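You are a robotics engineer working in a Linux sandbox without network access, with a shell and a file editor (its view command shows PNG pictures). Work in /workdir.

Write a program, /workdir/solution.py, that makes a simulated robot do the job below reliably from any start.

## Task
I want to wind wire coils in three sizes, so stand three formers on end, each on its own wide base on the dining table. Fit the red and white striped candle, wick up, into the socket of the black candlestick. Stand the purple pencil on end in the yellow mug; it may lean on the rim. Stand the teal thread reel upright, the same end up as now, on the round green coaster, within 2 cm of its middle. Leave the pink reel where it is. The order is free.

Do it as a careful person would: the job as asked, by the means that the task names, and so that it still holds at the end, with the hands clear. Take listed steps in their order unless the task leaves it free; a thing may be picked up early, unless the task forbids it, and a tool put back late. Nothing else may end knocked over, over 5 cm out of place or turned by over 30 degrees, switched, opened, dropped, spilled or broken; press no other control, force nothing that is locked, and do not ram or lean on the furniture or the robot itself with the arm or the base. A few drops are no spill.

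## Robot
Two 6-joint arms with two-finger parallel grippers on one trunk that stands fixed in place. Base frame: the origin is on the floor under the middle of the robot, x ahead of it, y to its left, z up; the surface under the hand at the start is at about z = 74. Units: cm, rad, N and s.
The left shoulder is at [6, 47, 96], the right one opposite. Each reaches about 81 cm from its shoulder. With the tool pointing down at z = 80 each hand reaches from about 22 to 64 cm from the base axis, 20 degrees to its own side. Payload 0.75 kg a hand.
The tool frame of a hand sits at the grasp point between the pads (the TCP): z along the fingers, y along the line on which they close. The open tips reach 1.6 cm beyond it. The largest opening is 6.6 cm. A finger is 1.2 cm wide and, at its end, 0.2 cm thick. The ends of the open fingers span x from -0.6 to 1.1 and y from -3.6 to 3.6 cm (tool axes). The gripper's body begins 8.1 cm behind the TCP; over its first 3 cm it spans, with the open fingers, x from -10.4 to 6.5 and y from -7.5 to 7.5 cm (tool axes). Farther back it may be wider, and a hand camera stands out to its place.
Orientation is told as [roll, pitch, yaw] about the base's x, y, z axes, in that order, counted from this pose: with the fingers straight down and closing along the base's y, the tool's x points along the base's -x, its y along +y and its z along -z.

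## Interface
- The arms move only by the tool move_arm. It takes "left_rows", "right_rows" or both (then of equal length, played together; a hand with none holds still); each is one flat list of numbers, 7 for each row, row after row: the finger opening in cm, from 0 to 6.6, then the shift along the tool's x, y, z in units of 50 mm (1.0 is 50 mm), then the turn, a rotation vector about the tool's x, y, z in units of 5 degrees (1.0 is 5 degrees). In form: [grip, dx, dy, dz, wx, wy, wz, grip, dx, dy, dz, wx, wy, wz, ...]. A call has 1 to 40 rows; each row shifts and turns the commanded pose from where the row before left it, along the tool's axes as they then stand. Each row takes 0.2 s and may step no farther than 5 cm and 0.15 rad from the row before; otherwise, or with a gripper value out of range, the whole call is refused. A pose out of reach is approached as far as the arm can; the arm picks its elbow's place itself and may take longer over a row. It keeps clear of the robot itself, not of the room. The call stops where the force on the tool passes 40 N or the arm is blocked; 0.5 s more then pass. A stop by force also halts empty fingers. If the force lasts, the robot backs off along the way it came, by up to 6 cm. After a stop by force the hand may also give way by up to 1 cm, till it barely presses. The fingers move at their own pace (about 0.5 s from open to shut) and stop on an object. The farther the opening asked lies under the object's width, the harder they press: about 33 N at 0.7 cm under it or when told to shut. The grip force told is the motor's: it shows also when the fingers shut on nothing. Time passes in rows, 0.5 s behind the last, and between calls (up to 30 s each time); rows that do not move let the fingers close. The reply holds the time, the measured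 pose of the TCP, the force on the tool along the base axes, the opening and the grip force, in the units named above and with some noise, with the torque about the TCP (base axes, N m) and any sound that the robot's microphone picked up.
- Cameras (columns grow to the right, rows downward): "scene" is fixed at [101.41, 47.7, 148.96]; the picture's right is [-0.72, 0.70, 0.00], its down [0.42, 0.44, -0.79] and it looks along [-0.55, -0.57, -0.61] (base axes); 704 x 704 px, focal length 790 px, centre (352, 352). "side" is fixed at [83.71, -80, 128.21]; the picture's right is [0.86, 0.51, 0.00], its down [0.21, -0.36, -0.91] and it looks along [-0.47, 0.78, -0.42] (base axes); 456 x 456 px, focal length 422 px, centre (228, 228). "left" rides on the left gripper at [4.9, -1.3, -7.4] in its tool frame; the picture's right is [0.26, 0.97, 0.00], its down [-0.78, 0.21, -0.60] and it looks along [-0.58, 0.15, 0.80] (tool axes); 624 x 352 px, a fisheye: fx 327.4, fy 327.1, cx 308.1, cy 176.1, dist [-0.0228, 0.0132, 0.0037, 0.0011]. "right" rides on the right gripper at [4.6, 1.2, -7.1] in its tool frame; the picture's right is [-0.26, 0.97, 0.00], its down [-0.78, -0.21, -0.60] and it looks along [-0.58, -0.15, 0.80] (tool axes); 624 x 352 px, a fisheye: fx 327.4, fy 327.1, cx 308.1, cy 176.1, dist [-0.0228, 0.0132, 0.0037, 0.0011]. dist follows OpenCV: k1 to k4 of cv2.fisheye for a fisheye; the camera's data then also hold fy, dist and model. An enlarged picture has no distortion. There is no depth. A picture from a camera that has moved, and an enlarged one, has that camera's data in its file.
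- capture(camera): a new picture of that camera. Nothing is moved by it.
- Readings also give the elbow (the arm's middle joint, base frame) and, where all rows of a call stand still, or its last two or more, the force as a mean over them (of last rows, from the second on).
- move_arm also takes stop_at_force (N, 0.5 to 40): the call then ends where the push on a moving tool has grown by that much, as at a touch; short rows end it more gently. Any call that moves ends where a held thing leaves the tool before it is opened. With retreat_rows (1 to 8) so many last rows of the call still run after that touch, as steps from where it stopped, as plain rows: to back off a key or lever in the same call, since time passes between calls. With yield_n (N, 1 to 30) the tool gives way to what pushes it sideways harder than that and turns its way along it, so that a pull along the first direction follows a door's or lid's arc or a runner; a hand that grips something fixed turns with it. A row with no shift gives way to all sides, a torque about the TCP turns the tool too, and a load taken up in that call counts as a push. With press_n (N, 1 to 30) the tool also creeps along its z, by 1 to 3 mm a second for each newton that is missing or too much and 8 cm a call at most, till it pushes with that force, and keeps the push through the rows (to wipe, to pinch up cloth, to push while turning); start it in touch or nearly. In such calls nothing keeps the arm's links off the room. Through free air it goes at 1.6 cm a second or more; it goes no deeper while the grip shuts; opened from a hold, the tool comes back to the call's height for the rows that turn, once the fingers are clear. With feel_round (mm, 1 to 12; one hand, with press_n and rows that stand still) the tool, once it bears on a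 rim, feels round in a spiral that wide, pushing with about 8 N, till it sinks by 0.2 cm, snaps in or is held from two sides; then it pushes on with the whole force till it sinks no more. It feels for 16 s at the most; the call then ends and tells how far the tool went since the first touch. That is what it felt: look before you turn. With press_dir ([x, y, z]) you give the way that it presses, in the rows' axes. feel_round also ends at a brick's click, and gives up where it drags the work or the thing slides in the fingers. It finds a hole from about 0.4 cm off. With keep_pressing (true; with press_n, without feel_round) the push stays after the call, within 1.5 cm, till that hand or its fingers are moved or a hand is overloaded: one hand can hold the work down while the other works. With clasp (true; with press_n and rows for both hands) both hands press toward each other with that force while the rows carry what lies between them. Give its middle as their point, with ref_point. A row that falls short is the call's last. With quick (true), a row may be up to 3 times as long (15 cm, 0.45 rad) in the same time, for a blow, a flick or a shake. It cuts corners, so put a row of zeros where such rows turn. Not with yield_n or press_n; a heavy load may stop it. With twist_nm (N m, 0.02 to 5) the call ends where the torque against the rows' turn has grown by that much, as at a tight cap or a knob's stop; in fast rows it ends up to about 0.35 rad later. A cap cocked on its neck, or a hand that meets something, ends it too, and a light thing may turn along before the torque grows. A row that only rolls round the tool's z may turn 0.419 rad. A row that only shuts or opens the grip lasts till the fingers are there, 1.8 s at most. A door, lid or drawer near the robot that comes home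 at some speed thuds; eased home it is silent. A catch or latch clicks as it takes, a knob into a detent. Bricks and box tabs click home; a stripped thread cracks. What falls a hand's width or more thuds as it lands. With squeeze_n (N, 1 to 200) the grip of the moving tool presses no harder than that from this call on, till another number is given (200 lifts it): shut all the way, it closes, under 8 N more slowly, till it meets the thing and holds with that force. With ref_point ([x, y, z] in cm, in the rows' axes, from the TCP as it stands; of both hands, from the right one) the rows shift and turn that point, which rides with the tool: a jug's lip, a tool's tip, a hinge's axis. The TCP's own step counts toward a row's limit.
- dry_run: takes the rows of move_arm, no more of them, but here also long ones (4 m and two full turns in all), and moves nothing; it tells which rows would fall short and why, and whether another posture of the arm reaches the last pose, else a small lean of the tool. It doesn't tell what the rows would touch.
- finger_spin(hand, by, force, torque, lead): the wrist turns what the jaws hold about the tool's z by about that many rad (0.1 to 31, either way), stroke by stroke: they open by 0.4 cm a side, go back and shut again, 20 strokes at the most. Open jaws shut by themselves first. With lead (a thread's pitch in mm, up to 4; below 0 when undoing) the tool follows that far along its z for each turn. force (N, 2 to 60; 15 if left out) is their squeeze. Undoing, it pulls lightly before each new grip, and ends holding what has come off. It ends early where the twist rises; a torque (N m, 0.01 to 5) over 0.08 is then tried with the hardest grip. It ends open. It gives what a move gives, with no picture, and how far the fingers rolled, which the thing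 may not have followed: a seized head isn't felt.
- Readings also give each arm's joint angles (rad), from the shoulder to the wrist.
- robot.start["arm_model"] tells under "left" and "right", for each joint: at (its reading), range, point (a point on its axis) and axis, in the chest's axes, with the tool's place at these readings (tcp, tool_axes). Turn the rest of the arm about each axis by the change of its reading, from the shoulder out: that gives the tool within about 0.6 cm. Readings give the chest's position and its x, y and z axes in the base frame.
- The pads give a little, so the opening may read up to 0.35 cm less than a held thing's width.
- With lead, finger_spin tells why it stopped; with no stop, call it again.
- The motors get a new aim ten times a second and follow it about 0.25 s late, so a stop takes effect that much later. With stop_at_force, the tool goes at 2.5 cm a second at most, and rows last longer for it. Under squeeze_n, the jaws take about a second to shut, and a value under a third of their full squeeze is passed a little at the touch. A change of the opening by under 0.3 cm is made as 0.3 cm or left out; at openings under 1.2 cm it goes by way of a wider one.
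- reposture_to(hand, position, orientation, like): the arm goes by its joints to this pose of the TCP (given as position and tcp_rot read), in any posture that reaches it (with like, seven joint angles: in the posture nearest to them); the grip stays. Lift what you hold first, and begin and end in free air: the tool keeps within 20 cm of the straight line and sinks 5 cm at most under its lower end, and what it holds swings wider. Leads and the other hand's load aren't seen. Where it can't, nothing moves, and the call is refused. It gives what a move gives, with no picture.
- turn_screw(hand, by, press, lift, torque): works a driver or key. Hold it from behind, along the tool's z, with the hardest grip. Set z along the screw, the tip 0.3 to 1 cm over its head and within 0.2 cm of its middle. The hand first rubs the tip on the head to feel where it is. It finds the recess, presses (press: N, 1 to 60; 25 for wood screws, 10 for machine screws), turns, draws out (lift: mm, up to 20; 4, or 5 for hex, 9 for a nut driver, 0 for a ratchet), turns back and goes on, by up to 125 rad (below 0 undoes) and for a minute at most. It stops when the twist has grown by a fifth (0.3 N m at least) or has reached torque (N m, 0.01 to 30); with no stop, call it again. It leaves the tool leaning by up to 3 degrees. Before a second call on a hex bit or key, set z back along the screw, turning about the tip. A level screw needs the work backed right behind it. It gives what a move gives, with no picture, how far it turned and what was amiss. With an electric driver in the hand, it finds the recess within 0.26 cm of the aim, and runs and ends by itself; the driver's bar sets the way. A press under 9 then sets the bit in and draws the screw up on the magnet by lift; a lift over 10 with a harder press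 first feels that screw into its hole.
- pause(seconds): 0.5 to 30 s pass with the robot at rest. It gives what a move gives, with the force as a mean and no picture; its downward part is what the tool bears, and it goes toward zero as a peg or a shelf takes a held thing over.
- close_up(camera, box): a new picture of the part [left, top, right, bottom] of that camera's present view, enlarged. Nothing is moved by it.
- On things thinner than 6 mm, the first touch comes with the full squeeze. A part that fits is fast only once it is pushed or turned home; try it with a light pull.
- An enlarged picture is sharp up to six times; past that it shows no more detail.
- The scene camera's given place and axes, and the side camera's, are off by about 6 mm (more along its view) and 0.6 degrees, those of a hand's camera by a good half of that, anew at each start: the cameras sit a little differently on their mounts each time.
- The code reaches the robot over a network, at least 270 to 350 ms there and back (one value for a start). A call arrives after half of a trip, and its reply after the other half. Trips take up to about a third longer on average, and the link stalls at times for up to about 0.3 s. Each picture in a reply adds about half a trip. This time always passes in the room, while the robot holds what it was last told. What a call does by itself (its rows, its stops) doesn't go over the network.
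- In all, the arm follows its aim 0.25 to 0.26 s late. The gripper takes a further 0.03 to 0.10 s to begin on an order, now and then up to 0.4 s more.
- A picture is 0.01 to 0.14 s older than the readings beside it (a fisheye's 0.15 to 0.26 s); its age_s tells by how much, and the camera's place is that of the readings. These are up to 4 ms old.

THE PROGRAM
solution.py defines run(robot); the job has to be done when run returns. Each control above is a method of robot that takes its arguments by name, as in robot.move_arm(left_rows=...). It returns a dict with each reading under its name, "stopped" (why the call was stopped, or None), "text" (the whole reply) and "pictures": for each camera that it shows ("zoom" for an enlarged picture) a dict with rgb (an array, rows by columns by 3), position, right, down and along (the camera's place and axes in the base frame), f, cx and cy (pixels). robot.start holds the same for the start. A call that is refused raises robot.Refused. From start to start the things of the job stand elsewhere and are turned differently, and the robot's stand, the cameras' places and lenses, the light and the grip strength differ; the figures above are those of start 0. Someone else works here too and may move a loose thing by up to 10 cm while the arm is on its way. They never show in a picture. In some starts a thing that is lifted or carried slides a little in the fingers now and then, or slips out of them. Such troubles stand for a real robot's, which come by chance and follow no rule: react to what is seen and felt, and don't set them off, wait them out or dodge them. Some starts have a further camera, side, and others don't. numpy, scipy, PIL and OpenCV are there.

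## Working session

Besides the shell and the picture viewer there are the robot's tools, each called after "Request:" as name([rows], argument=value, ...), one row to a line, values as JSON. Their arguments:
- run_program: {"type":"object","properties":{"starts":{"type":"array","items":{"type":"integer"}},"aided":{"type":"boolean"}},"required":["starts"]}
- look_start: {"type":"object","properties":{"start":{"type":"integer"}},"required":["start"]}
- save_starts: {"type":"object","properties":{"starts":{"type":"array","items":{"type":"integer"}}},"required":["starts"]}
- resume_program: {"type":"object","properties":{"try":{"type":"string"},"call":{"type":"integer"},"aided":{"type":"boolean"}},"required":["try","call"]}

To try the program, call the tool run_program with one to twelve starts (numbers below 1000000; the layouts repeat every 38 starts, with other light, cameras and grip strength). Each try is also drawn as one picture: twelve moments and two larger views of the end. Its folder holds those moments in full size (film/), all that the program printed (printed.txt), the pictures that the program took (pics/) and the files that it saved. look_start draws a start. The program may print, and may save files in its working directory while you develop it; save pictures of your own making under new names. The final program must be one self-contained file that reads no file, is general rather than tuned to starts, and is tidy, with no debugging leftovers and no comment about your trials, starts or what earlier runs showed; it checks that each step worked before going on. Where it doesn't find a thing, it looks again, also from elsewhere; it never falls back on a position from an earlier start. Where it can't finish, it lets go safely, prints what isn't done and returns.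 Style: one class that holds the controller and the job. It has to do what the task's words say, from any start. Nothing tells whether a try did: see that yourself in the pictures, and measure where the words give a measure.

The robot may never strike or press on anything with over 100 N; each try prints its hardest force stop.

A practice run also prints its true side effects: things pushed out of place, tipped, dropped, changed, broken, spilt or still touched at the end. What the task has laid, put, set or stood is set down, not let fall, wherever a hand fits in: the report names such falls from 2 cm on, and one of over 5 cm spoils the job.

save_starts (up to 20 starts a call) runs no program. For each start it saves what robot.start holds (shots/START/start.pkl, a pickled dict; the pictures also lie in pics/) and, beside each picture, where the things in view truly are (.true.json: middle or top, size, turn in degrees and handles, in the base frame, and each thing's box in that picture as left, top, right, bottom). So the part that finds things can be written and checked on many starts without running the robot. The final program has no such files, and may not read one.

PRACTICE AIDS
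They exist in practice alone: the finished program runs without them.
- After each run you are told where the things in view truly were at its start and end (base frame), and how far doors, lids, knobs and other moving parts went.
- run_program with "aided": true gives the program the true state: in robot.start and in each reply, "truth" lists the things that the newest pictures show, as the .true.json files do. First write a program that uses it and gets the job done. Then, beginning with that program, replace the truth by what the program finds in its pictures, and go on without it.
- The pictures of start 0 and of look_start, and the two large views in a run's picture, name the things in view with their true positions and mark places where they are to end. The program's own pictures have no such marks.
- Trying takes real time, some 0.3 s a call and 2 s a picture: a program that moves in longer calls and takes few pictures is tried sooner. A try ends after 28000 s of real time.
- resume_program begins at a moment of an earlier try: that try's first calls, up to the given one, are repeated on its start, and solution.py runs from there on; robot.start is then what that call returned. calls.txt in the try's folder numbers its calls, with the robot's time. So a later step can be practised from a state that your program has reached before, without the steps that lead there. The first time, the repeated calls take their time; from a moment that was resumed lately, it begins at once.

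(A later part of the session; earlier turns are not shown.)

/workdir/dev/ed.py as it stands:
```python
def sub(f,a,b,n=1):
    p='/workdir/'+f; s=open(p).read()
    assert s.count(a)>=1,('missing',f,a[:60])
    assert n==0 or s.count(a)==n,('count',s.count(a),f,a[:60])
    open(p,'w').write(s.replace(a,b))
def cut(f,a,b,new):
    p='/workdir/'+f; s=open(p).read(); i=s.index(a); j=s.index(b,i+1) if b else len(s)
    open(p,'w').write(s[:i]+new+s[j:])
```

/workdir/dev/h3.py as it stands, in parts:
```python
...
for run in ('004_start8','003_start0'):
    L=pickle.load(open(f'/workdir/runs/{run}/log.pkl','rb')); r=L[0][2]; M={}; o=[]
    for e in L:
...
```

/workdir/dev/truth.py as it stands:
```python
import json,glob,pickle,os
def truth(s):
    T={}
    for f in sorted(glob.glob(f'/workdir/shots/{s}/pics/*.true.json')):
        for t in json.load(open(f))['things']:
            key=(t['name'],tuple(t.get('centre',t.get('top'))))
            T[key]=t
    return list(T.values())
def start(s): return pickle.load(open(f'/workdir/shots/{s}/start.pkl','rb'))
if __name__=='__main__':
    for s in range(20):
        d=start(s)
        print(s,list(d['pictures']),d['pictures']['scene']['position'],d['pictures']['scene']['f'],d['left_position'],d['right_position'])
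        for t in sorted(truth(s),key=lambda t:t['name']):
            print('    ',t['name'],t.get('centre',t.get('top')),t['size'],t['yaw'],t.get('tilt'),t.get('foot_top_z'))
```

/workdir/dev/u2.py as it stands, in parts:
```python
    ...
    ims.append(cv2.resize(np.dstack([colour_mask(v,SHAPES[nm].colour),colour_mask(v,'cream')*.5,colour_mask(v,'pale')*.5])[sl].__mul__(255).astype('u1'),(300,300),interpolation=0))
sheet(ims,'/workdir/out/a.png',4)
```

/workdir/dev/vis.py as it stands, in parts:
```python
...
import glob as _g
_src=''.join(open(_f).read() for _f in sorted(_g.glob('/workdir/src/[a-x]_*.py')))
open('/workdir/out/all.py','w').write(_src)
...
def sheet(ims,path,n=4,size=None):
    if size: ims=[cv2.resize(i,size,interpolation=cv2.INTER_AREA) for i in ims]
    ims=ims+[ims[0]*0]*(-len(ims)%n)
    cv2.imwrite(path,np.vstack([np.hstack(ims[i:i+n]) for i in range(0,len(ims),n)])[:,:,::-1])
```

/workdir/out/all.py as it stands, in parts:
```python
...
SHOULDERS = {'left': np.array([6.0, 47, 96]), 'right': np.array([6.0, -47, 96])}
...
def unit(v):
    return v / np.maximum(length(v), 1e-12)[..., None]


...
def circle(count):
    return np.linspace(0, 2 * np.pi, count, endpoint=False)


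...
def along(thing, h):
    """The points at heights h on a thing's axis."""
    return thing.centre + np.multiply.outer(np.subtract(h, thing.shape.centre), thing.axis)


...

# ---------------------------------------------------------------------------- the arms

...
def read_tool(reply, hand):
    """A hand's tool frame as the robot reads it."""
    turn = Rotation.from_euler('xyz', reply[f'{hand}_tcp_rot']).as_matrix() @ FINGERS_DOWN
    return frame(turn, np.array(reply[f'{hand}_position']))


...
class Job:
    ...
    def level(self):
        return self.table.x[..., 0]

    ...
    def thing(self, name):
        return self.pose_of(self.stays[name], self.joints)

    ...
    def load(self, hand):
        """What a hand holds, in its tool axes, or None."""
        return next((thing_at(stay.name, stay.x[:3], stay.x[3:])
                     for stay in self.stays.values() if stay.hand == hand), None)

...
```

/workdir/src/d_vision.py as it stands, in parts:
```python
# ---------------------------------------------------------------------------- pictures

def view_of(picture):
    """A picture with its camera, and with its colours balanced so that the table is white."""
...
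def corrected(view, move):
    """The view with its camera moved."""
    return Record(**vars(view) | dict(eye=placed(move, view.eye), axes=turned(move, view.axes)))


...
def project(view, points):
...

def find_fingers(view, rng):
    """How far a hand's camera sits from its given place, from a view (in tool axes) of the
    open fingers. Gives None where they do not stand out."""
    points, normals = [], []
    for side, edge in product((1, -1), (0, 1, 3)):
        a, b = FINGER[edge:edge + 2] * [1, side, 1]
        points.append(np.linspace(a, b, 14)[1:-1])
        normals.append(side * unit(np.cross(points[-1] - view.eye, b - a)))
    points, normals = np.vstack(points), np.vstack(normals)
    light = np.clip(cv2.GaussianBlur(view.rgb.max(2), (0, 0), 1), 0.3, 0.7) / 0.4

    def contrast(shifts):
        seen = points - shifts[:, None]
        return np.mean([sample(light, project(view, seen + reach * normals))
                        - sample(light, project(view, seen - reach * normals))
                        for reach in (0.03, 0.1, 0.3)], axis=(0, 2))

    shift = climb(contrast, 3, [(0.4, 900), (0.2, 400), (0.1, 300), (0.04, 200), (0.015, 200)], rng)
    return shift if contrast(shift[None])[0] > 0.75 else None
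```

View /workdir/start0/pics/000_scene.png

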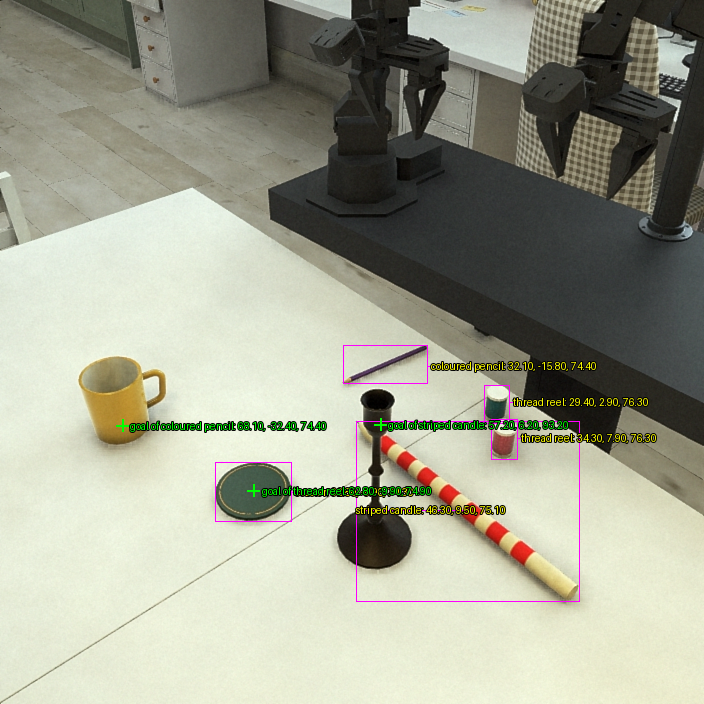

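View /workdir/start0/pics/000_left.png

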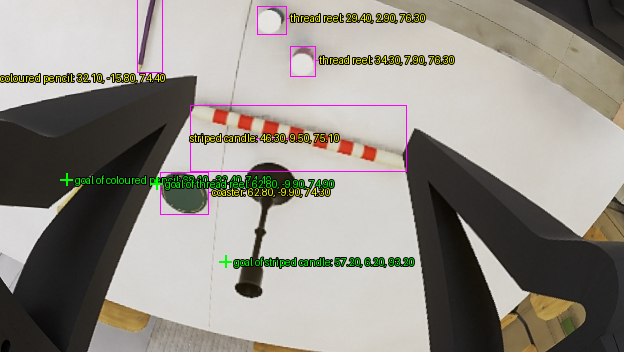

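```bash
cd /workdir/dev; export OMP_NUM_THREADS=1; cat > f3.py <<'EOF'
from vis import *
import inspect
src=inspect.getsource(find_fingers) if 0 else None
ims=[];S=[]
code=_src[_src.index('def find_fingers'):_src.index('# ---------------------------------------------------------------------------- the arms')] if 0 else open('/workdir/src/d_vision.py').read()
code=code[code.index('def find_fingers'):].replace('return shift if contrast(shift[None])[0] > 0.75 else None','return shift, contrast(shift[None])[0], points, normals')
exec(code)
for s in range(40):
    d=start(s)
    o=f'{s:2d}'
    for h in SHOULDERS:
        v=corrected(view_of(d['pictures'][h]),np.linalg.inv(read_tool(d,h)))
        t0=time.time()
        R=[find_fingers(v,rng) for _ in range(3)]
        sh,c,P,N=R[0]
        o+=f' | {sh} {c:.2f} spread {np.ptp([r[0] for r in R],axis=0).max():.3f} {time.time()-t0:.2f}s'
        S.append(sh)
        im=cv2.resize((230*np.clip(v.rgb,0,1)**.6).astype('u1'),None,fx=2,fy=2)
        for u in project(v,P-sh): cv2.circle(im,tuple(np.round((u+.5)*2-.5).astype(int).tolist()),1,(255,0,0),-1)
        for u in project(v,P-sh+.3*N): cv2.circle(im,tuple(np.round((u+.5)*2-.5).astype(int).tolist()),1,(0,0,255),-1)
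        ims.append(im[80:480,180:1060])
    print(o)
S=np.reshape(S,(-1,2,3));print(S.mean(0),S.std(0))
sheet(ims[:4],'/workdir/out/a.png',2)
EOF
python f3.py
```

```text
 0 | [ 1.3   0.63 -0.41] 0.09 spread 0.571 0.28s | [-2.34 -0.04 -0.18] 0.15 spread 3.584 0.26s
 1 | [ 0.4  -0.79  1.56] 0.18 spread 2.115 0.26s | [ 0.97 -0.91  0.7 ] 0.07 spread 0.303 0.25s
 2 | [ 1.35 -0.22 -0.64] 0.09 spread 0.977 0.25s | [0.49 0.99 0.4 ] 0.04 spread 0.087 0.26s
 3 | [ 0.34 -0.96  0.71] 0.15 spread 0.275 0.25s | [ 0.55 -0.66  0.17] 0.07 spread 1.192 0.24s
 4 | [1.5  0.69 0.39] 0.12 spread 0.047 0.25s | [0.41 1.22 0.51] 0.04 spread 2.089 0.25s
 5 | [ 0.6  -0.74  1.01] 0.10 spread 0.078 0.26s | [0.93 0.63 0.37] 0.08 spread 0.178 0.27s
 6 | [ 1.24  0.34 -0.9 ] 0.07 spread 0.514 0.25s | [-1.41 -1.69 -0.27] 0.06 spread 2.307 0.26s
 7 | [ 0.45 -0.44  1.01] 0.12 spread 0.516 0.26s | [ 1.76  0.08 -0.64] 0.10 spread 1.558 0.25s
 8 | [1.61 0.67 0.57] 0.13 spread 0.579 0.25s | [ 1.93  0.12 -0.16] 0.10 spread 1.247 0.25s
 9 | [-0.73 -1.25 -0.03] 0.14 spread 2.460 0.26s | [ 1.45  0.1  -0.3 ] 0.07 spread 0.414 0.26s
10 | [ 1.45 -0.28 -1.07] 0.20 spread 2.085 0.26s | [ 1.3  -0.58  0.61] 0.06 spread 1.899 0.27s
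11 | [-1.27 -0.74  0.46] 0.05 spread 3.358 0.25s | [ 1.2   0.42 -1.03] 0.10 spread 2.442 0.26s
12 | [ 0.45 -0.61  1.15] 0.04 spread 2.334 0.26s | [1.72 0.63 0.11] 0.07 spread 1.783 0.32s
13 | [ 0.42 -1.18  0.37] 0.08 spread 0.543 0.27s | [ 1.28 -0.07 -0.7 ] 0.07 spread 0.264 0.26s
14 | [ 1.5   0.2  -0.58] 0.07 spread 0.717 0.25s | [ 1.41 -0.11 -0.64] 0.08 spread 0.549 0.26s
15 | [ 1.78 -0.3   0.54] 0.11 spread 1.381 0.26s | [1.68 0.2  0.73] 0.07 spread 0.526 0.26s
16 | [-1.58  0.14  0.49] 0.07 spread 0.378 0.26s | [ 0.84 -1.2   0.71] 0.04 spread 0.731 0.26s
17 | [0.64 1.15 0.63] 0.03 spread 3.047 0.26s | [ 1.01 -0.04 -0.3 ] 0.08 spread 1.641 0.26s
18 | [ 0.26 -0.5   1.06] 0.04 spread 1.526 0.25s | [ 1.98 -0.12  0.27] 0.13 spread 0.440 0.27s
19 | [ 1.71  0.03 -0.03] 0.10 spread 1.524 0.27s | [-2.23 -0.65  0.12] 0.09 spread 2.069 0.29s
20 | [ 1.13  0.2  -0.62] 0.07 spread 0.156 0.27s | [ 1.53  0.39 -1.48] 0.03 spread 2.790 0.27s
21 | [1.01 1.14 0.42] 0.03 spread 2.830 0.27s | [ 1.77  0.02 -0.53] 0.09 spread 1.397 0.27s
22 | [-0.06 -0.82  0.72] 0.09 spread 0.991 0.27s | [0.84 0.76 0.16] 0.07 spread 1.089 0.27s
23 | [-0.34 -1.01  0.53] 0.04 spread 2.152 0.37s | [ 1.81  0.4  -0.44] 0.15 spread 1.889 0.37s
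24 | [-0.56 -1.39 -0.25] 0.14 spread 1.035 0.31s | [ 1.31  0.16 -0.6 ] 0.07 spread 0.336 0.28s
25 | [ 1.33 -0.03 -0.8 ] 0.07 spread 0.356 0.39s | [ 1.4   0.16 -0.54] 0.10 spread 0.037 0.28s
26 | [-0.55 -0.94  0.76] 0.04 spread 2.407 0.33s | [1.71 0.15 0.17] 0.09 spread 0.315 0.26s
27 | [ 0.98 -1.01  0.44] 0.14 spread 0.358 0.27s | [-0.93 -0.79  0.02] 0.07 spread 2.769 0.27s
28 | [-1.93 -0.12  0.35] 0.05 spread 2.588 0.26s | [-0.04 -1.16  0.04] 0.10 spread 0.252 0.26s
29 | [-0.21 -1.46  0.16] 0.16 spread 0.114 0.27s | [-0.25  1.04  0.18] 0.04 spread 1.566 0.27s
30 | [ 0.7  -1.14 -0.45] 0.14 spread 0.708 0.26s | [ 1.76 -0.03  0.54] 0.07 spread 0.663 0.27s
31 | [-0.16 -0.84  2.09] 0.05 spread 2.973 0.26s | [ 1.87 -0.31  1.05] 0.15 spread 1.292 0.26s
32 | [ 0.46 -0.95  1.24] 0.04 spread 2.337 0.27s | [ 1.14  0.38 -0.88] 0.08 spread 1.706 0.27s
33 | [ 1.05 -0.35 -0.25] 0.19 spread 0.028 0.27s | [ 0.02 -0.87 -0.12] 0.06 spread 1.533 0.26s
34 | [ 1.12 -1.28 -0.37] 0.14 spread 1.049 0.26s | [ 1.45  0.08 -0.34] 0.10 spread 1.591 0.25s
35 | [1.69 0.36 0.44] 0.10 spread 0.694 0.25s | [ 0.94  0.13 -0.18] 0.07 spread 0.668 0.25s
36 | [ 1.77 -0.41 -0.94] 0.10 spread 2.438 0.26s | [0.24 1.21 1.67] 0.10 spread 0.788 0.26s
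37 | [ 1.39  0.47 -0.07] 0.16 spread 0.170 0.25s | [ 0.98 -0.9   0.77] 0.03 spread 2.823 0.25s
38 | [ 0.41 -1.88  1.25] 0.12 spread 1.492 0.25s | [0.33 0.75 1.03] 0.05 spread 1.643 0.26s
39 | [ 0.42 -0.75  0.92] 0.04 spread 3.669 0.25s | [ 1.23  0.52 -0.38] 0.08 spread 0.021 0.26s
[[ 0.58 -0.41  0.3 ]
 [ 0.85  0.01  0.02]] [[0.93 0.72 0.73]
 [1.04 0.67 0.62]]
```

```bash
cd /workdir/dev; export OMP_NUM_THREADS=1; python - <<'EOF'
from ed import *
sub('src/d_vision.py',"normals.append(side * unit(np.cross(points[-1] - view.eye, b - a)))","normals.append(side * unit(np.cross(b - a, points[-1] - view.eye)))")
EOF
python f3.py
```

```text
 0 | [-0.9   0.44  0.54] 0.92 spread 0.012 0.30s | [ 0.53  0.14 -0.78] 0.86 spread 0.020 0.26s
 1 | [-0.44  0.06  0.23] 0.88 spread 0.025 0.27s | [-0.21 -0.02 -0.2 ] 0.84 spread 0.012 0.27s
 2 | [-0.35 -0.07 -0.34] 0.81 spread 0.017 0.27s | [-0.12  0.19 -0.42] 0.83 spread 0.009 0.26s
 3 | [-0.09  0.33 -0.42] 0.88 spread 0.022 0.26s | [-0.37  0.14  0.39] 0.88 spread 0.019 0.26s
 4 | [-0.8   0.45  0.19] 0.88 spread 0.026 0.26s | [-0.11  0.26 -0.11] 0.86 spread 0.011 0.25s
 5 | [-0.04 -0.06 -0.34] 0.80 spread 0.011 0.25s | [ 0.07 -0.25 -0.22] 0.81 spread 0.016 0.25s
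 6 | [-0.58  0.35 -0.11] 0.85 spread 0.018 0.26s | [-0.04  0.05 -0.59] 0.85 spread 0.013 0.26s
 7 | [-0.37  0.33 -0.42] 0.91 spread 0.011 0.26s | [-0.25 -0.15 -0.01] 0.87 spread 0.020 0.25s
 8 | [-0.52  0.51  0.39] 0.87 spread 0.014 0.25s | [-0.32  0.19 -0.29] 0.78 spread 0.024 0.27s
 9 | [-0.63  0.3   0.34] 0.84 spread 0.009 0.25s | [-0.31 -0.11  0.55] 0.90 spread 0.008 0.26s
10 | [-0.53  0.28  0.57] 0.84 spread 0.016 0.25s | [-0.14  0.47  0.14] 0.79 spread 0.017 0.25s
11 | [-0.05  0.37 -0.09] 0.71 spread 0.005 0.25s | [-0.56  0.14 -0.09] 0.72 spread 0.006 0.24s
12 | [-0.04  0.04 -0.06] 0.87 spread 0.024 0.24s | [-0.24  0.38  0.08] 0.82 spread 0.010 0.25s
13 | [-0.9   0.14  0.11] 0.85 spread 0.008 0.25s | [-0.23 -0.16 -0.14] 0.87 spread 0.014 0.24s
14 | [-0.23  0.34  0.09] 0.78 spread 0.015 0.25s | [-0.82  0.04  0.13] 0.89 spread 0.014 0.24s
15 | [-0.63  0.2   0.43] 0.87 spread 0.025 0.23s | [-0.51  0.18  0.59] 0.86 spread 0.006 0.24s
16 | [ 0.2  -0.15 -0.63] 0.80 spread 0.005 0.24s | [-0.25  0.36  0.07] 0.77 spread 0.008 0.23s
17 | [-0.3  -0.03 -0.3 ] 0.79 spread 0.007 0.24s | [-0.99  0.03  0.36] 0.86 spread 0.020 0.24s
18 | [-0.29  0.18  0.02] 0.87 spread 0.021 0.23s | [-0.41 -0.03  0.11] 0.83 spread 0.017 0.23s
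19 | [-0.19  0.19  0.06] 0.73 spread 0.015 0.23s | [ 0.18  0.2  -0.1 ] 0.75 spread 0.008 0.23s
20 | [-0.55  0.24  0.02] 0.84 spread 0.016 0.24s | [-0.48  0.06  0.52] 0.80 spread 0.013 0.24s
21 | [-0.04 -0.01 -0.17] 0.81 spread 0.008 0.24s | [-0.27 -0.27 -0.14] 0.78 spread 0.053 0.24s
22 | [-0.76  0.18 -0.13] 0.87 spread 0.016 0.24s | [ 0.1  -0.09 -0.22] 0.87 spread 0.007 0.23s
23 | [-0.14  0.32  0.01] 0.86 spread 0.013 0.24s | [-0.27 -0.02  0.18] 0.86 spread 0.010 0.24s
24 | [-0.52  0.17  0.34] 0.84 spread 0.009 0.24s | [-0.4   0.07 -0.37] 0.85 spread 0.004 0.24s
25 | [-0.55  0.05  0.37] 0.80 spread 0.021 0.24s | [-0.65 -0.26  0.43] 0.90 spread 0.012 0.23s
26 | [-0.35  0.44  0.23] 0.86 spread 0.018 0.23s | [-0.17  0.04 -0.3 ] 0.77 spread 0.026 0.23s
27 | [-0.52  0.53  0.33] 0.89 spread 0.014 0.24s | [-0.06  0.31 -0.3 ] 0.87 spread 0.023 0.24s
28 | [-0.01 -0.48 -0.61] 0.72 spread 0.013 0.23s | [-0.1   0.11 -0.08] 0.87 spread 0.012 0.23s
29 | [-0.15  0.02 -0.19] 0.85 spread 0.010 0.23s | [-0.06 -0.3  -0.38] 0.84 spread 0.027 0.23s
30 | [-0.49  0.23  0.13] 0.89 spread 0.014 0.23s | [-0.36 -0.08  0.23] 0.89 spread 0.012 0.23s
31 | [-0.21  0.2  -0.11] 0.86 spread 0.009 0.22s | [-1.03 -0.23  0.63] 0.87 spread 0.030 0.23s
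32 | [-0.22 -0.09 -0.  ] 0.84 spread 0.027 0.23s | [-0.44  0.23 -0.47] 0.81 spread 0.006 0.23s
33 | [-1.09  0.2   0.74] 0.86 spread 0.004 0.22s | [-0.06  0.39 -0.12] 0.76 spread 0.005 0.23s
34 | [-0.46  0.29 -0.07] 0.78 spread 0.023 0.24s | [-0.09 -0.1   0.14] 0.86 spread 0.018 0.24s
35 | [-0.35  0.24  0.13] 0.87 spread 0.018 0.24s | [-0.82 -0.11  0.39] 0.89 spread 0.011 0.24s
36 | [-0.22  0.2   0.4 ] 0.88 spread 0.028 0.24s | [-0.31  0.07  0.19] 0.84 spread 0.004 0.25s
37 | [-0.46  0.52  0.17] 0.86 spread 0.018 0.23s | [ 0.06  0.32 -0.43] 0.78 spread 0.018 0.23s
38 | [-0.16  0.   -0.31] 0.87 spread 0.023 0.23s | [-0.17  0.21 -0.5 ] 0.86 spread 0.013 0.24s
39 | [-0.07  0.23  0.02] 0.88 spread 0.021 0.24s | [-0.73  0.02  0.26] 0.79 spread 0.012 0.24s
[[-0.37  0.19  0.04]
 [-0.29  0.06 -0.02]] [[0.28 0.2  0.32]
 [0.31 0.2  0.34]]
```

View /workdir/out/a.png

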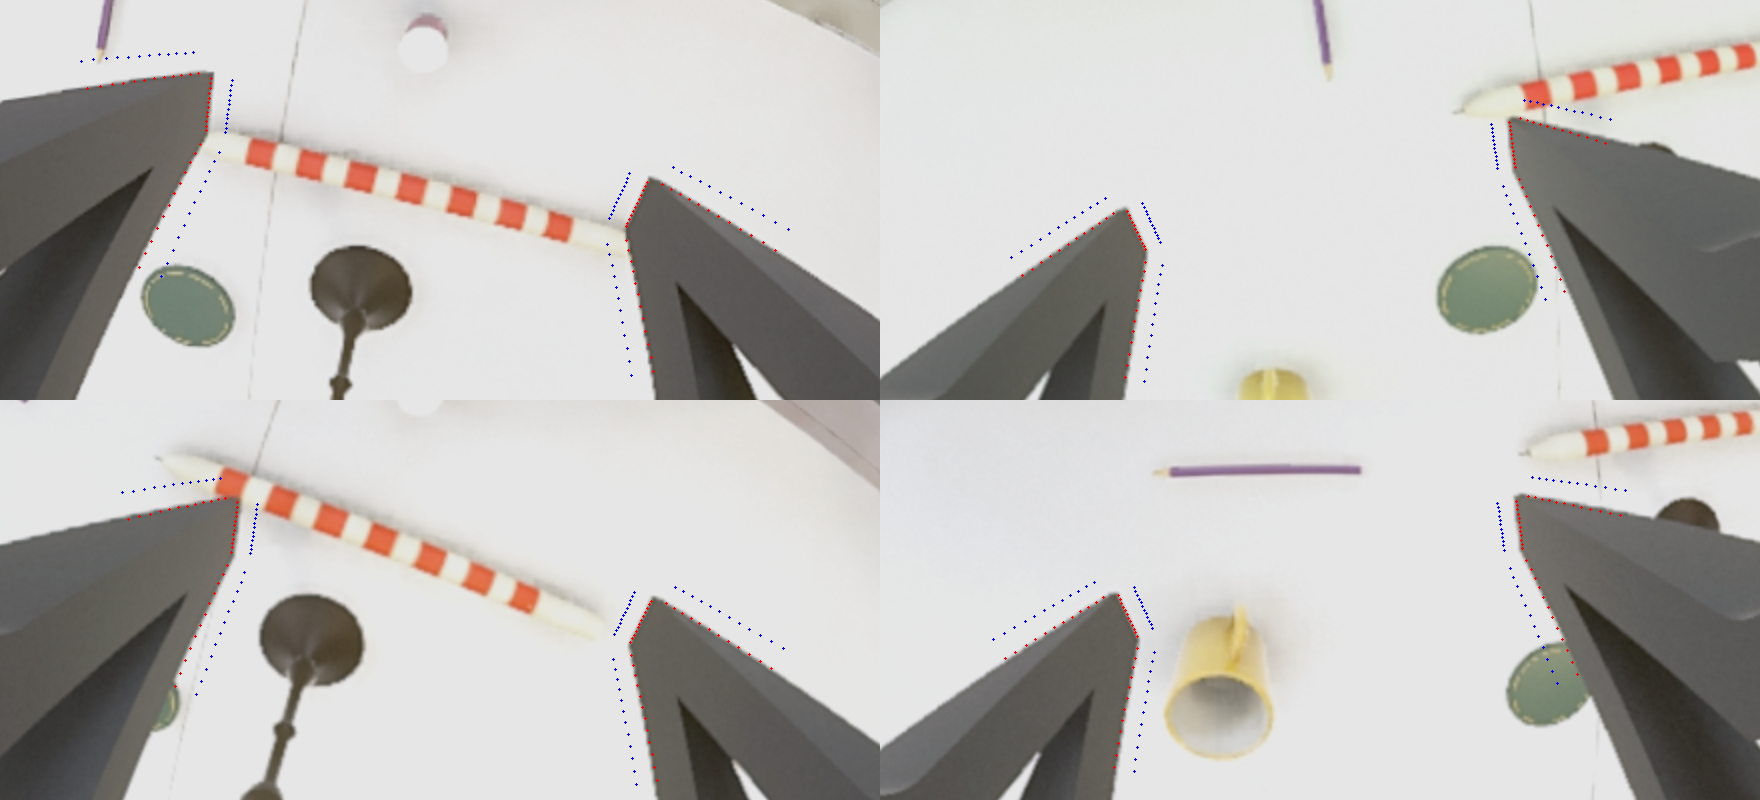

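```bash
cd /workdir/dev; export OMP_NUM_THREADS=1; cat truth.py; cat ../runs/005_start7/calls.txt | head -8; cat ../runs/005_start7/printed.txt | head -30; python - <<'EOF'
import pickle
L=pickle.load(open('/workdir/runs/005_start7/log.pkl','rb'))
for t in L[0][2]['truth']: print(t)
print(L[1][2].keys())
print(L[1][2]['text'])
print({k:v for k,v in L[1][2]['pictures']['zoom'].items() if k!='rgb'})
from PIL import Image
import numpy as np
a=np.array(Image.open('/workdir/runs/005_start7/pics/001_zoom.png')); print(a.shape,(a!=L[1][2]['pictures']['zoom']['rgb']).sum())
a=np.array(Image.open('/workdir/runs/005_start7/pics/000_scene.png')); print(a.shape,(a!=L[0][2]['pictures']['scene']['rgb']).sum())
EOF
df -h /workdir; du -sh /workdir/runs
```

```text
import json,glob,pickle,os
def truth(s):
    T={}
    for f in sorted(glob.glob(f'/workdir/shots/{s}/pics/*.true.json')):
        for t in json.load(open(f))['things']:
            key=(t['name'],tuple(t.get('centre',t.get('top'))))
            T[key]=t
    return list(T.values())
def start(s): return pickle.load(open(f'/workdir/shots/{s}/start.pkl','rb'))
if __name__=='__main__':
    for s in range(20):
        d=start(s)
        print(s,list(d['pictures']),d['pictures']['scene']['position'],d['pictures']['scene']['f'],d['left_position'],d['right_position'])
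        for t in sorted(truth(s),key=lambda t:t['name']):
            print('    ',t['name'],t.get('centre',t.get('top')),t['size'],t['yaw'],t.get('tilt'),t.get('foot_top_z'))
1 0.2 s close_up
2 0.8 s close_up
3 1.4 s close_up
4 1.9 s close_up
5 2.5 s close_up
6 3.0 s close_up
7 3.6 s close_up
8 4.2 s close_up
{'name': 'striped candle', 'centre': [40.1, 23.1, 75.9], 'size': [2.1, 2.1, 36.0], 'yaw': 3.0, 'tilt': 90, 'foot_top_z': [74.9, 77.0]}
{'name': 'left candlestick socket', 'top': [51.4, 21.2, 94.1], 'size': [2.4, 2.4], 'yaw': 3.0}
{'name': 'coloured pencil', 'centre': [33.0, -14.1, 75.2], 'size': [15.7, 0.7, 0.7], 'yaw': 26.0, 'tilt': 0, 'foot_top_z': [74.9, 75.6]}
{'name': 'mug', 'top': [53.0, -9.3, 75.3], 'size': [5.0, 5.0], 'yaw': -163.0}
{'name': 'thread reel', 'centre': [33.6, -3.0, 77.1], 'size': [3.0, 3.0, 4.5], 'yaw': -81.0, 'tilt': 0, 'foot_top_z': [74.9, 79.4]}
{'name': 'coaster', 'centre': [50.6, 7.9, 75.2], 'size': [9.6, 9.6, 0.6], 'yaw': -104.0, 'tilt': 0, 'foot_top_z': [74.9, 75.5]}
{'name': 'thread reel', 'centre': [28.4, 20.0, 77.1], 'size': [3.0, 3.0, 4.5], 'yaw': 3.0, 'tilt': 0, 'foot_top_z': [74.9, 79.4]}
{'name': 'mug', 'centre': [51.5, -9.8, 79.5], 'size': [11.4, 8.2, 9.2], 'yaw': -163.0, 'tilt': 0, 'foot_top_z': [74.9, 84.1]}
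{'name': 'candlestick', 'centre': [51.4, 21.2, 86.0], 'size': [9.0, 9.0, 22.2], 'yaw': 3.0, 'tilt': 0, 'foot_top_z': [74.9, 97.1]}
dict_keys(['stopped', 'text', '4.52 times; it has an f, cx and cy of its own', 'truth', 'pictures'])
4.52 times; it has an f, cx and cy of its own
{'position': array([ 54.89,  56.31, 168.84]), 'right': array([-0.925 ,  0.3799,  0.    ]), 'down': array([ 0.327 ,  0.7964, -0.5088]), 'along': array([-0.1933, -0.4706, -0.8609]), 'f': 3826.2, 'cx': 826.4, 'cy': -67.0, 'age_s': 0.041}
(704, 704, 3) 0
(704, 704, 3) 0
Filesystem      Size  Used Avail Use% Mounted on
/dev/vda        252G  1.9G   80G   3% /
231M	/workdir/runs
```

```bash
cd /workdir/dev; export OMP_NUM_THREADS=1; python - <<'EOF'
from ed import *
sub('src/d_vision.py',"> 0.75 else None","> 0.6 else None")
EOF
cat > hooks.py <<'EOF'


# ================================================================ development hooks
import pickle as _pk, time as _tm, traceback as _tb
np.set_printoptions(precision=2, suppress=True, linewidth=220)
_T0 = _tm.time()


class Recorder:
    def __init__(s, robot):
        s._r, s.Refused, s.log, s.n, s.t = robot, robot.Refused, [], 0, 0.0
        s.start = dict(robot.start)
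        s.start['pictures'] = {k: v for k, v in robot.start['pictures'].items() if not (NO_SIDE and k == 'side')}
        s.truth = s.start.get('truth')
        s.log.append(('start', {}, s._thin(s.start)))

    def _thin(s, r):
        r = dict(r)
        r['pictures'] = {k: {a: b for a, b in v.items() if a != 'rgb'} for k, v in r.get('pictures', {}).items()}
        return r

    def __getattr__(s, name):
        def call(**k):
            s.n += 1
            try:
                r = getattr(s._r, name)(**k)
            except s.Refused as e:
                s.log.append((name, k, e))
                raise
            s.log.append((name, k, s._thin(r)))
            s.t = r.get('time', s.t)
            s.truth = r.get('truth') or s.truth
            s.last = r
            for key in r:
                if 'sound' in key.lower() or 'heard' in key.lower():
                    print('   SOUND', key, r[key])
            return r
        return call


_depth = [0]


def _say(job, *a):
    print(f'[{job.robot.n:3d} {job.robot.t:5.0f}s]' + ' ' * _depth[0], *a, flush=True)


def _wrap(name, before=None, after=None):
    f = getattr(Job, name, None)
    if f is None:
        return

    def g(self, *a, **k):
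        if before:
            before(self, *a, **k)
        _depth[0] += 1
        try:
            r = f(self, *a, **k)
        finally:
            _depth[0] -= 1
        if after:
            try:
                after(self, r, *a, **k)
            except Exception:
                _tb.print_exc()
        return r
    setattr(Job, name, g)


for _n in ('step', 'pick', 'place', 'release', 'put_aside', 'calibrate', 'park', 'survey', 'back_out', 'lower', 'watch'):
    _wrap(_n, lambda self, *a, _n=_n, **k: _say(self, _n.upper(), *[x for x in a if isinstance(x, str)]))


def _tracked(self, r, shots, names, *a, **k):
    for sh in shots:
        _say(self, 'saw', sh.camera, ' '.join(f'{s.stay.name[:2]}{s.stay.name[-1]}:{s.support:.2f}/{s.shown:.1f}/m{s.misfit:.1f}' for s in sh.sightings if s.stay.name in names))


def _state(self, r, *a, **k):
    for n, st in self.stays.items():
        t = self.thing(n)
        _say(self, f'  {n:12s} mid {along(t, t.shape.length / 2)} axis {t.axis.round(3).tolist()} hand {st.hand} facing {st.facing:.1f}' + (' MISSING' if n in self.missing else ''))
    _say(self, '  level', self.level.round(2))


def _errors(self, r, *a, **k):
    for n, e in self.errors.items():
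        _say(self, '  err', n, np.where(np.asarray(e.spread) < 0.1, np.degrees(e.x), e.x))
    _say(self, '  mounts', {h: (np.median(m, 0), np.ptp(m, axis=0)) for h, m in self.mounts.items() if m})


def _reached(self, r, hand, tool, *a, **k):
    now = self.arm(hand).tool
    _say(self, 'reach', hand, tool[:3, 3], 'err', (now - tool)[:3, 3], 'deg', Rotation.from_matrix(now[:3, :3] @ tool[:3, :3].T).as_rotvec(degrees=True), 'F', self.robot.last.get(hand + '_ft_force'), 'w', self.width[hand])


def _watched(self, r, name, *a, **k):
    t, h, job = self.thing(name), self.thing(JOBS[name].holder), JOBS[name]
    ends = along(t, [0, t.shape.length])
    _say(self, 'watched: end-floor', ends[ends[:, 2].argmin()] - along(h, job.floor), 'axis', t.axis.round(3).tolist(), 'load', self.stays[name].x.round(3).tolist())


_wrap('track', None, _tracked)
_wrap('search', lambda self, shots, name, *a, **k: _say(self, 'search', name))
_wrap('survey', None, _state)
_wrap('calibrate', None, _errors)
_wrap('reach', None, _reached)
_wrap('watch', None, _watched)
_wrap('grip', None, lambda self, r, hand, o, *a, **k: _say(self, 'grip', hand, o, '->', self.width[hand]))
_wrap('travel', None, lambda self, r, hand, goal, *a, **k: _say(self, 'travel', hand, goal, 'err mrad', ((self.joints[hand] - goal) * 1000).round(0), 'tcp', self.arm(hand).tool[:3, 3]))
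_wrap('begin_stay', lambda self, t, shift, turn, hand=None, **k: _say(self, 'stay', t.name, t.centre, t.axis, shift, hand) if not hand else None)


def run(robot):
    global JOB
    rec = Recorder(robot)
    try:
        JOB = Job(rec)
        JOB.run()
        _errors(JOB, None)
    except Exception:
        _tb.print_exc(file=__import__('sys').stdout)
    finally:
        print('calls', rec.n, 'robot time', rec.t, 'real', round(_tm.time() - _T0), 'cpu', round(_tm.process_time()))
        if not getattr(robot, 'replay', False):
            _pk.dump([(a, b, c if isinstance(c, dict) else str(c)) for a, b, c in rec.log], open('log.pkl', 'wb'))
EOF
cat > build.py <<'EOF'
import sys,glob
mode=sys.argv[1] if len(sys.argv)>1 else 'dev'
src=''.join(open(f).read() for f in sorted(glob.glob('/workdir/src/[a-x]_*.py')))
if mode=='final':
    src=''.join(l for l in src.splitlines(True) if not l.rstrip().endswith('# DEV'))
else:
    src+=f'\nNO_SIDE = {"noside" in sys.argv}\n'+open('/workdir/dev/hooks.py').read()
compile(src,'solution.py','exec')
open('/workdir/solution.py','w').write(src)
if mode=='final':
    for i,l in enumerate(src.splitlines(),1):
        if len(l)>100: print('long',i,len(l))
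print('built',mode,len(src.splitlines()))
EOF
cat > replay.py <<'EOF'
# replay a recorded try: its own solution.py (default) or the present src, up to a call number
import sys,glob,pickle,json,numpy as np,os
from PIL import Image
class End(BaseException): pass
class Fake:
    replay=True
    class Refused(Exception): pass
    def __init__(s,run,stop=None):
        s.dir=f'/workdir/runs/{run}'; s.L=pickle.load(open(s.dir+'/log.pkl','rb')); s.i=0; s.stop=stop
        s.start=s.get(0)
    def get(s,i):
        r=s.L[i][2]
        if isinstance(r,str): raise s.Refused(r)
        r=dict(r); r['pictures']={k:dict(v,rgb=np.array(Image.open(f'{s.dir}/pics/{i:03d}_{k}.png'))) for k,v in r['pictures'].items()}
        return r
    def __getattr__(s,name):
        def call(**k):
            s.i+=1
            if s.i>=len(s.L) or (s.stop and s.i>s.stop): raise End()
            if s.L[s.i][0]!=name or s.L[s.i][1].get('camera')!=k.get('camera'): print('DIVERGED at',s.i,name,k.get('camera'),s.L[s.i][0]); raise End()
            return s.get(s.i)
        return call
def replay(run,stop=None,current=False,quiet=True,patch=None):
    import io,contextlib
    if current:
        src=''.join(open(f).read() for f in sorted(glob.glob('/workdir/src/[a-x]_*.py')))+'\nNO_SIDE=False\n'+open('/workdir/dev/hooks.py').read()
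    else: src=open(f'/workdir/runs/{run}/solution.py').read()
    fn=f'/workdir/out/rep_{os.getpid()}.py'; open(fn,'w').write(src)
    G={}; exec(compile(src,fn,'exec'),G)
    G['ALL']=[]; f=G['Job'].shot
    def shot(self,*a,**k):
        r=f(self,*a,**k); r.n=self.robot.n; G['ALL'].append(r); return r
    G['Job'].shot=shot
    if patch: patch(G)
    G['FAKE']=Fake(run,stop)
    with contextlib.redirect_stdout(io.StringIO()) if quiet else contextlib.nullcontext():
        try: G['run'](G['FAKE'])
        except End: pass
    os.remove(fn)
    return G
if __name__=='__main__':
    replay(sys.argv[1],int(sys.argv[2]) if len(sys.argv)>2 and sys.argv[2].isdigit() else None,'cur' in sys.argv,False)
EOF
python build.py dev
```

```text
built dev 1378
```

Request:
run_program(starts=[0], aided=true)

```text
start 0: the program ran to its end; ended at 366 s after 174 calls; force stops 3, the hardest at 66 N; side effects: none; picture: runs/006_start0/film.png
truly, at the start (base frame, cm): striped candle middle [46.3, 9.5, 75.1], turned -4.0 degrees; left candlestick socket top [57.2, 6.2, 93.2], turned -4.0 degrees; coloured pencil middle [32.1, -15.8, 74.4], turned -11.0 degrees; mug top [68.1, -32.4, 74.4], turned 162.0 degrees; thread reel middle [29.4, 2.9, 76.3], turned 156.0 degrees; coaster middle [62.8, -9.9, 74.3], turned 56.0 degrees; thread reel middle [34.3, 7.9, 76.3], turned -4.0 degrees
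truly, at the end (base frame, cm): striped candle middle [57.2, 6.2, 111.2], turned 18.0 degrees; left candlestick socket top [57.2, 6.2, 93.2], turned -4.0 degrees; coloured pencil middle [30.3, -21.2, 74.4], turned -6.0 degrees; mug top [68.1, -32.4, 74.4], turned 162.0 degrees; thread reel middle [62.8, -10.0, 76.9], turned 87.0 degrees; coaster middle [62.8, -9.9, 74.3], turned 56.0 degrees
]   CALIBRATE right
[171   356s]    err scene [ 0.47  0.79  0.41 -0.09 -0.15 -0.42]
[171   356s]    err side [-0.11 -0.3  -0.08 -0.35 -0.07  0.25]
[171   356s]    err left [ 0.79  0.02  0.01 -2.2  -2.23  4.18 -1.16  0.16 -0.07  0.31 -0.01 -0.07  0.21  0.05  0.21]
[171   356s]    err right [-0.93 -0.04 -0.08  3.46 -1.85  3.76 -0.93 -0.3  -0.02  0.39  0.09 -0.16  0.28  0.04  0.03]
[171   356s]    mounts {'left': (array([-0.88,  0.42,  0.55]), array([0.04, 0.04, 0.04])), 'right': (array([ 0.52,  0.12, -0.79]), array([0.02, 0.07, 0.07]))}
[171   356s] BACK_OUT
[171   356s] PARK left
[172   364s]  travel left [ 0.   -0.25  1.6   0.    1.6   0.  ] err mrad [ 23. -29.   4. -24.   4.  21.] tcp [ 30.2   46.86 113.3 ]
[172   364s] PARK right
[172   364s]  travel right [ 0.   -0.25  1.6   0.    1.6   0.  ] err mrad [-19.  -7.  16.  18. -11. -19.] tcp [ 30.73 -46.56 112.61]
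[172   364s]  SURVEY
[174   364s]   saw scene cae:0.89/1.0/m0.9 cak:0.87/1.0/m0.3 cor:1.00/0.9/m0.8 mug:0.67/1.0/m0.4 pel:0.92/0.7/m0.6 pil:0.88/1.0/m0.5 tel:0.62/1.0/m0.2
[174   364s]   saw side cae:0.86/1.0/m0.7 cak:0.95/1.0/m0.5 cor:1.00/0.9/m0.6 mug:0.71/1.0/m0.5 pel:0.94/1.0/m0.2 pil:0.83/1.0/m0.6 tel:0.75/1.0/m0.4
[174   364s]   candlestick  mid [56.86  6.24 84.91] axis [0.0, 0.002, 1.0] hand None facing 0.0
[174   364s]   mug          mid [ 67.81 -32.36  78.56] axis [-0.001, -0.0, 1.0] hand None facing 0.0
[174   364s]   coaster      mid [62.51 -9.84 74.18] axis [-0.001, -0.001, 1.0] hand None facing 0.0
[174   364s]   candle       mid [ 56.87   6.28 111.12] axis [-0.0, 0.003, 1.0] hand None facing 129.4
[174   364s]   pencil       mid [ 30.05 -21.19  74.23] axis [0.995, -0.095, 0.0] hand None facing 5.5
[174   364s]   teal reel    mid [62.44 -9.98 76.85] axis [-0.0, 0.0, 1.0] hand None facing 0.0
[174   364s]   pink reel    mid [33.92  7.89 76.22] axis [-0.001, -0.002, 1.0] hand None facing 0.0
[174   364s]   level 73.9
Not in place: pencil.
[174   364s]   err scene [ 0.47  0.79  0.41 -0.09 -0.14 -0.42]
[174   364s]   err side [-0.11 -0.3  -0.08 -0.35 -0.07  0.25]
[174   364s]   err left [ 0.79  0.02  0.01 -2.2  -2.23  4.18 -1.16  0.16 -0.07  0.31 -0.01 -0.07  0.21  0.05  0.21]
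[174   364s]   err right [-0.93 -0.04 -0.08  3.46 -1.85  3.76 -0.93 -0.3  -0.02  0.39  0.09 -0.16  0.28  0.04  0.03]
[174   364s]   mounts {'left': (array([-0.88,  0.42,  0.55]), array([0.04, 0.04, 0.04])), 'right': (array([ 0.52,  0.12, -0.79]), array([0.02, 0.07, 0.07]))}
calls 174 robot time 364.3 real 629 cpu 52
```

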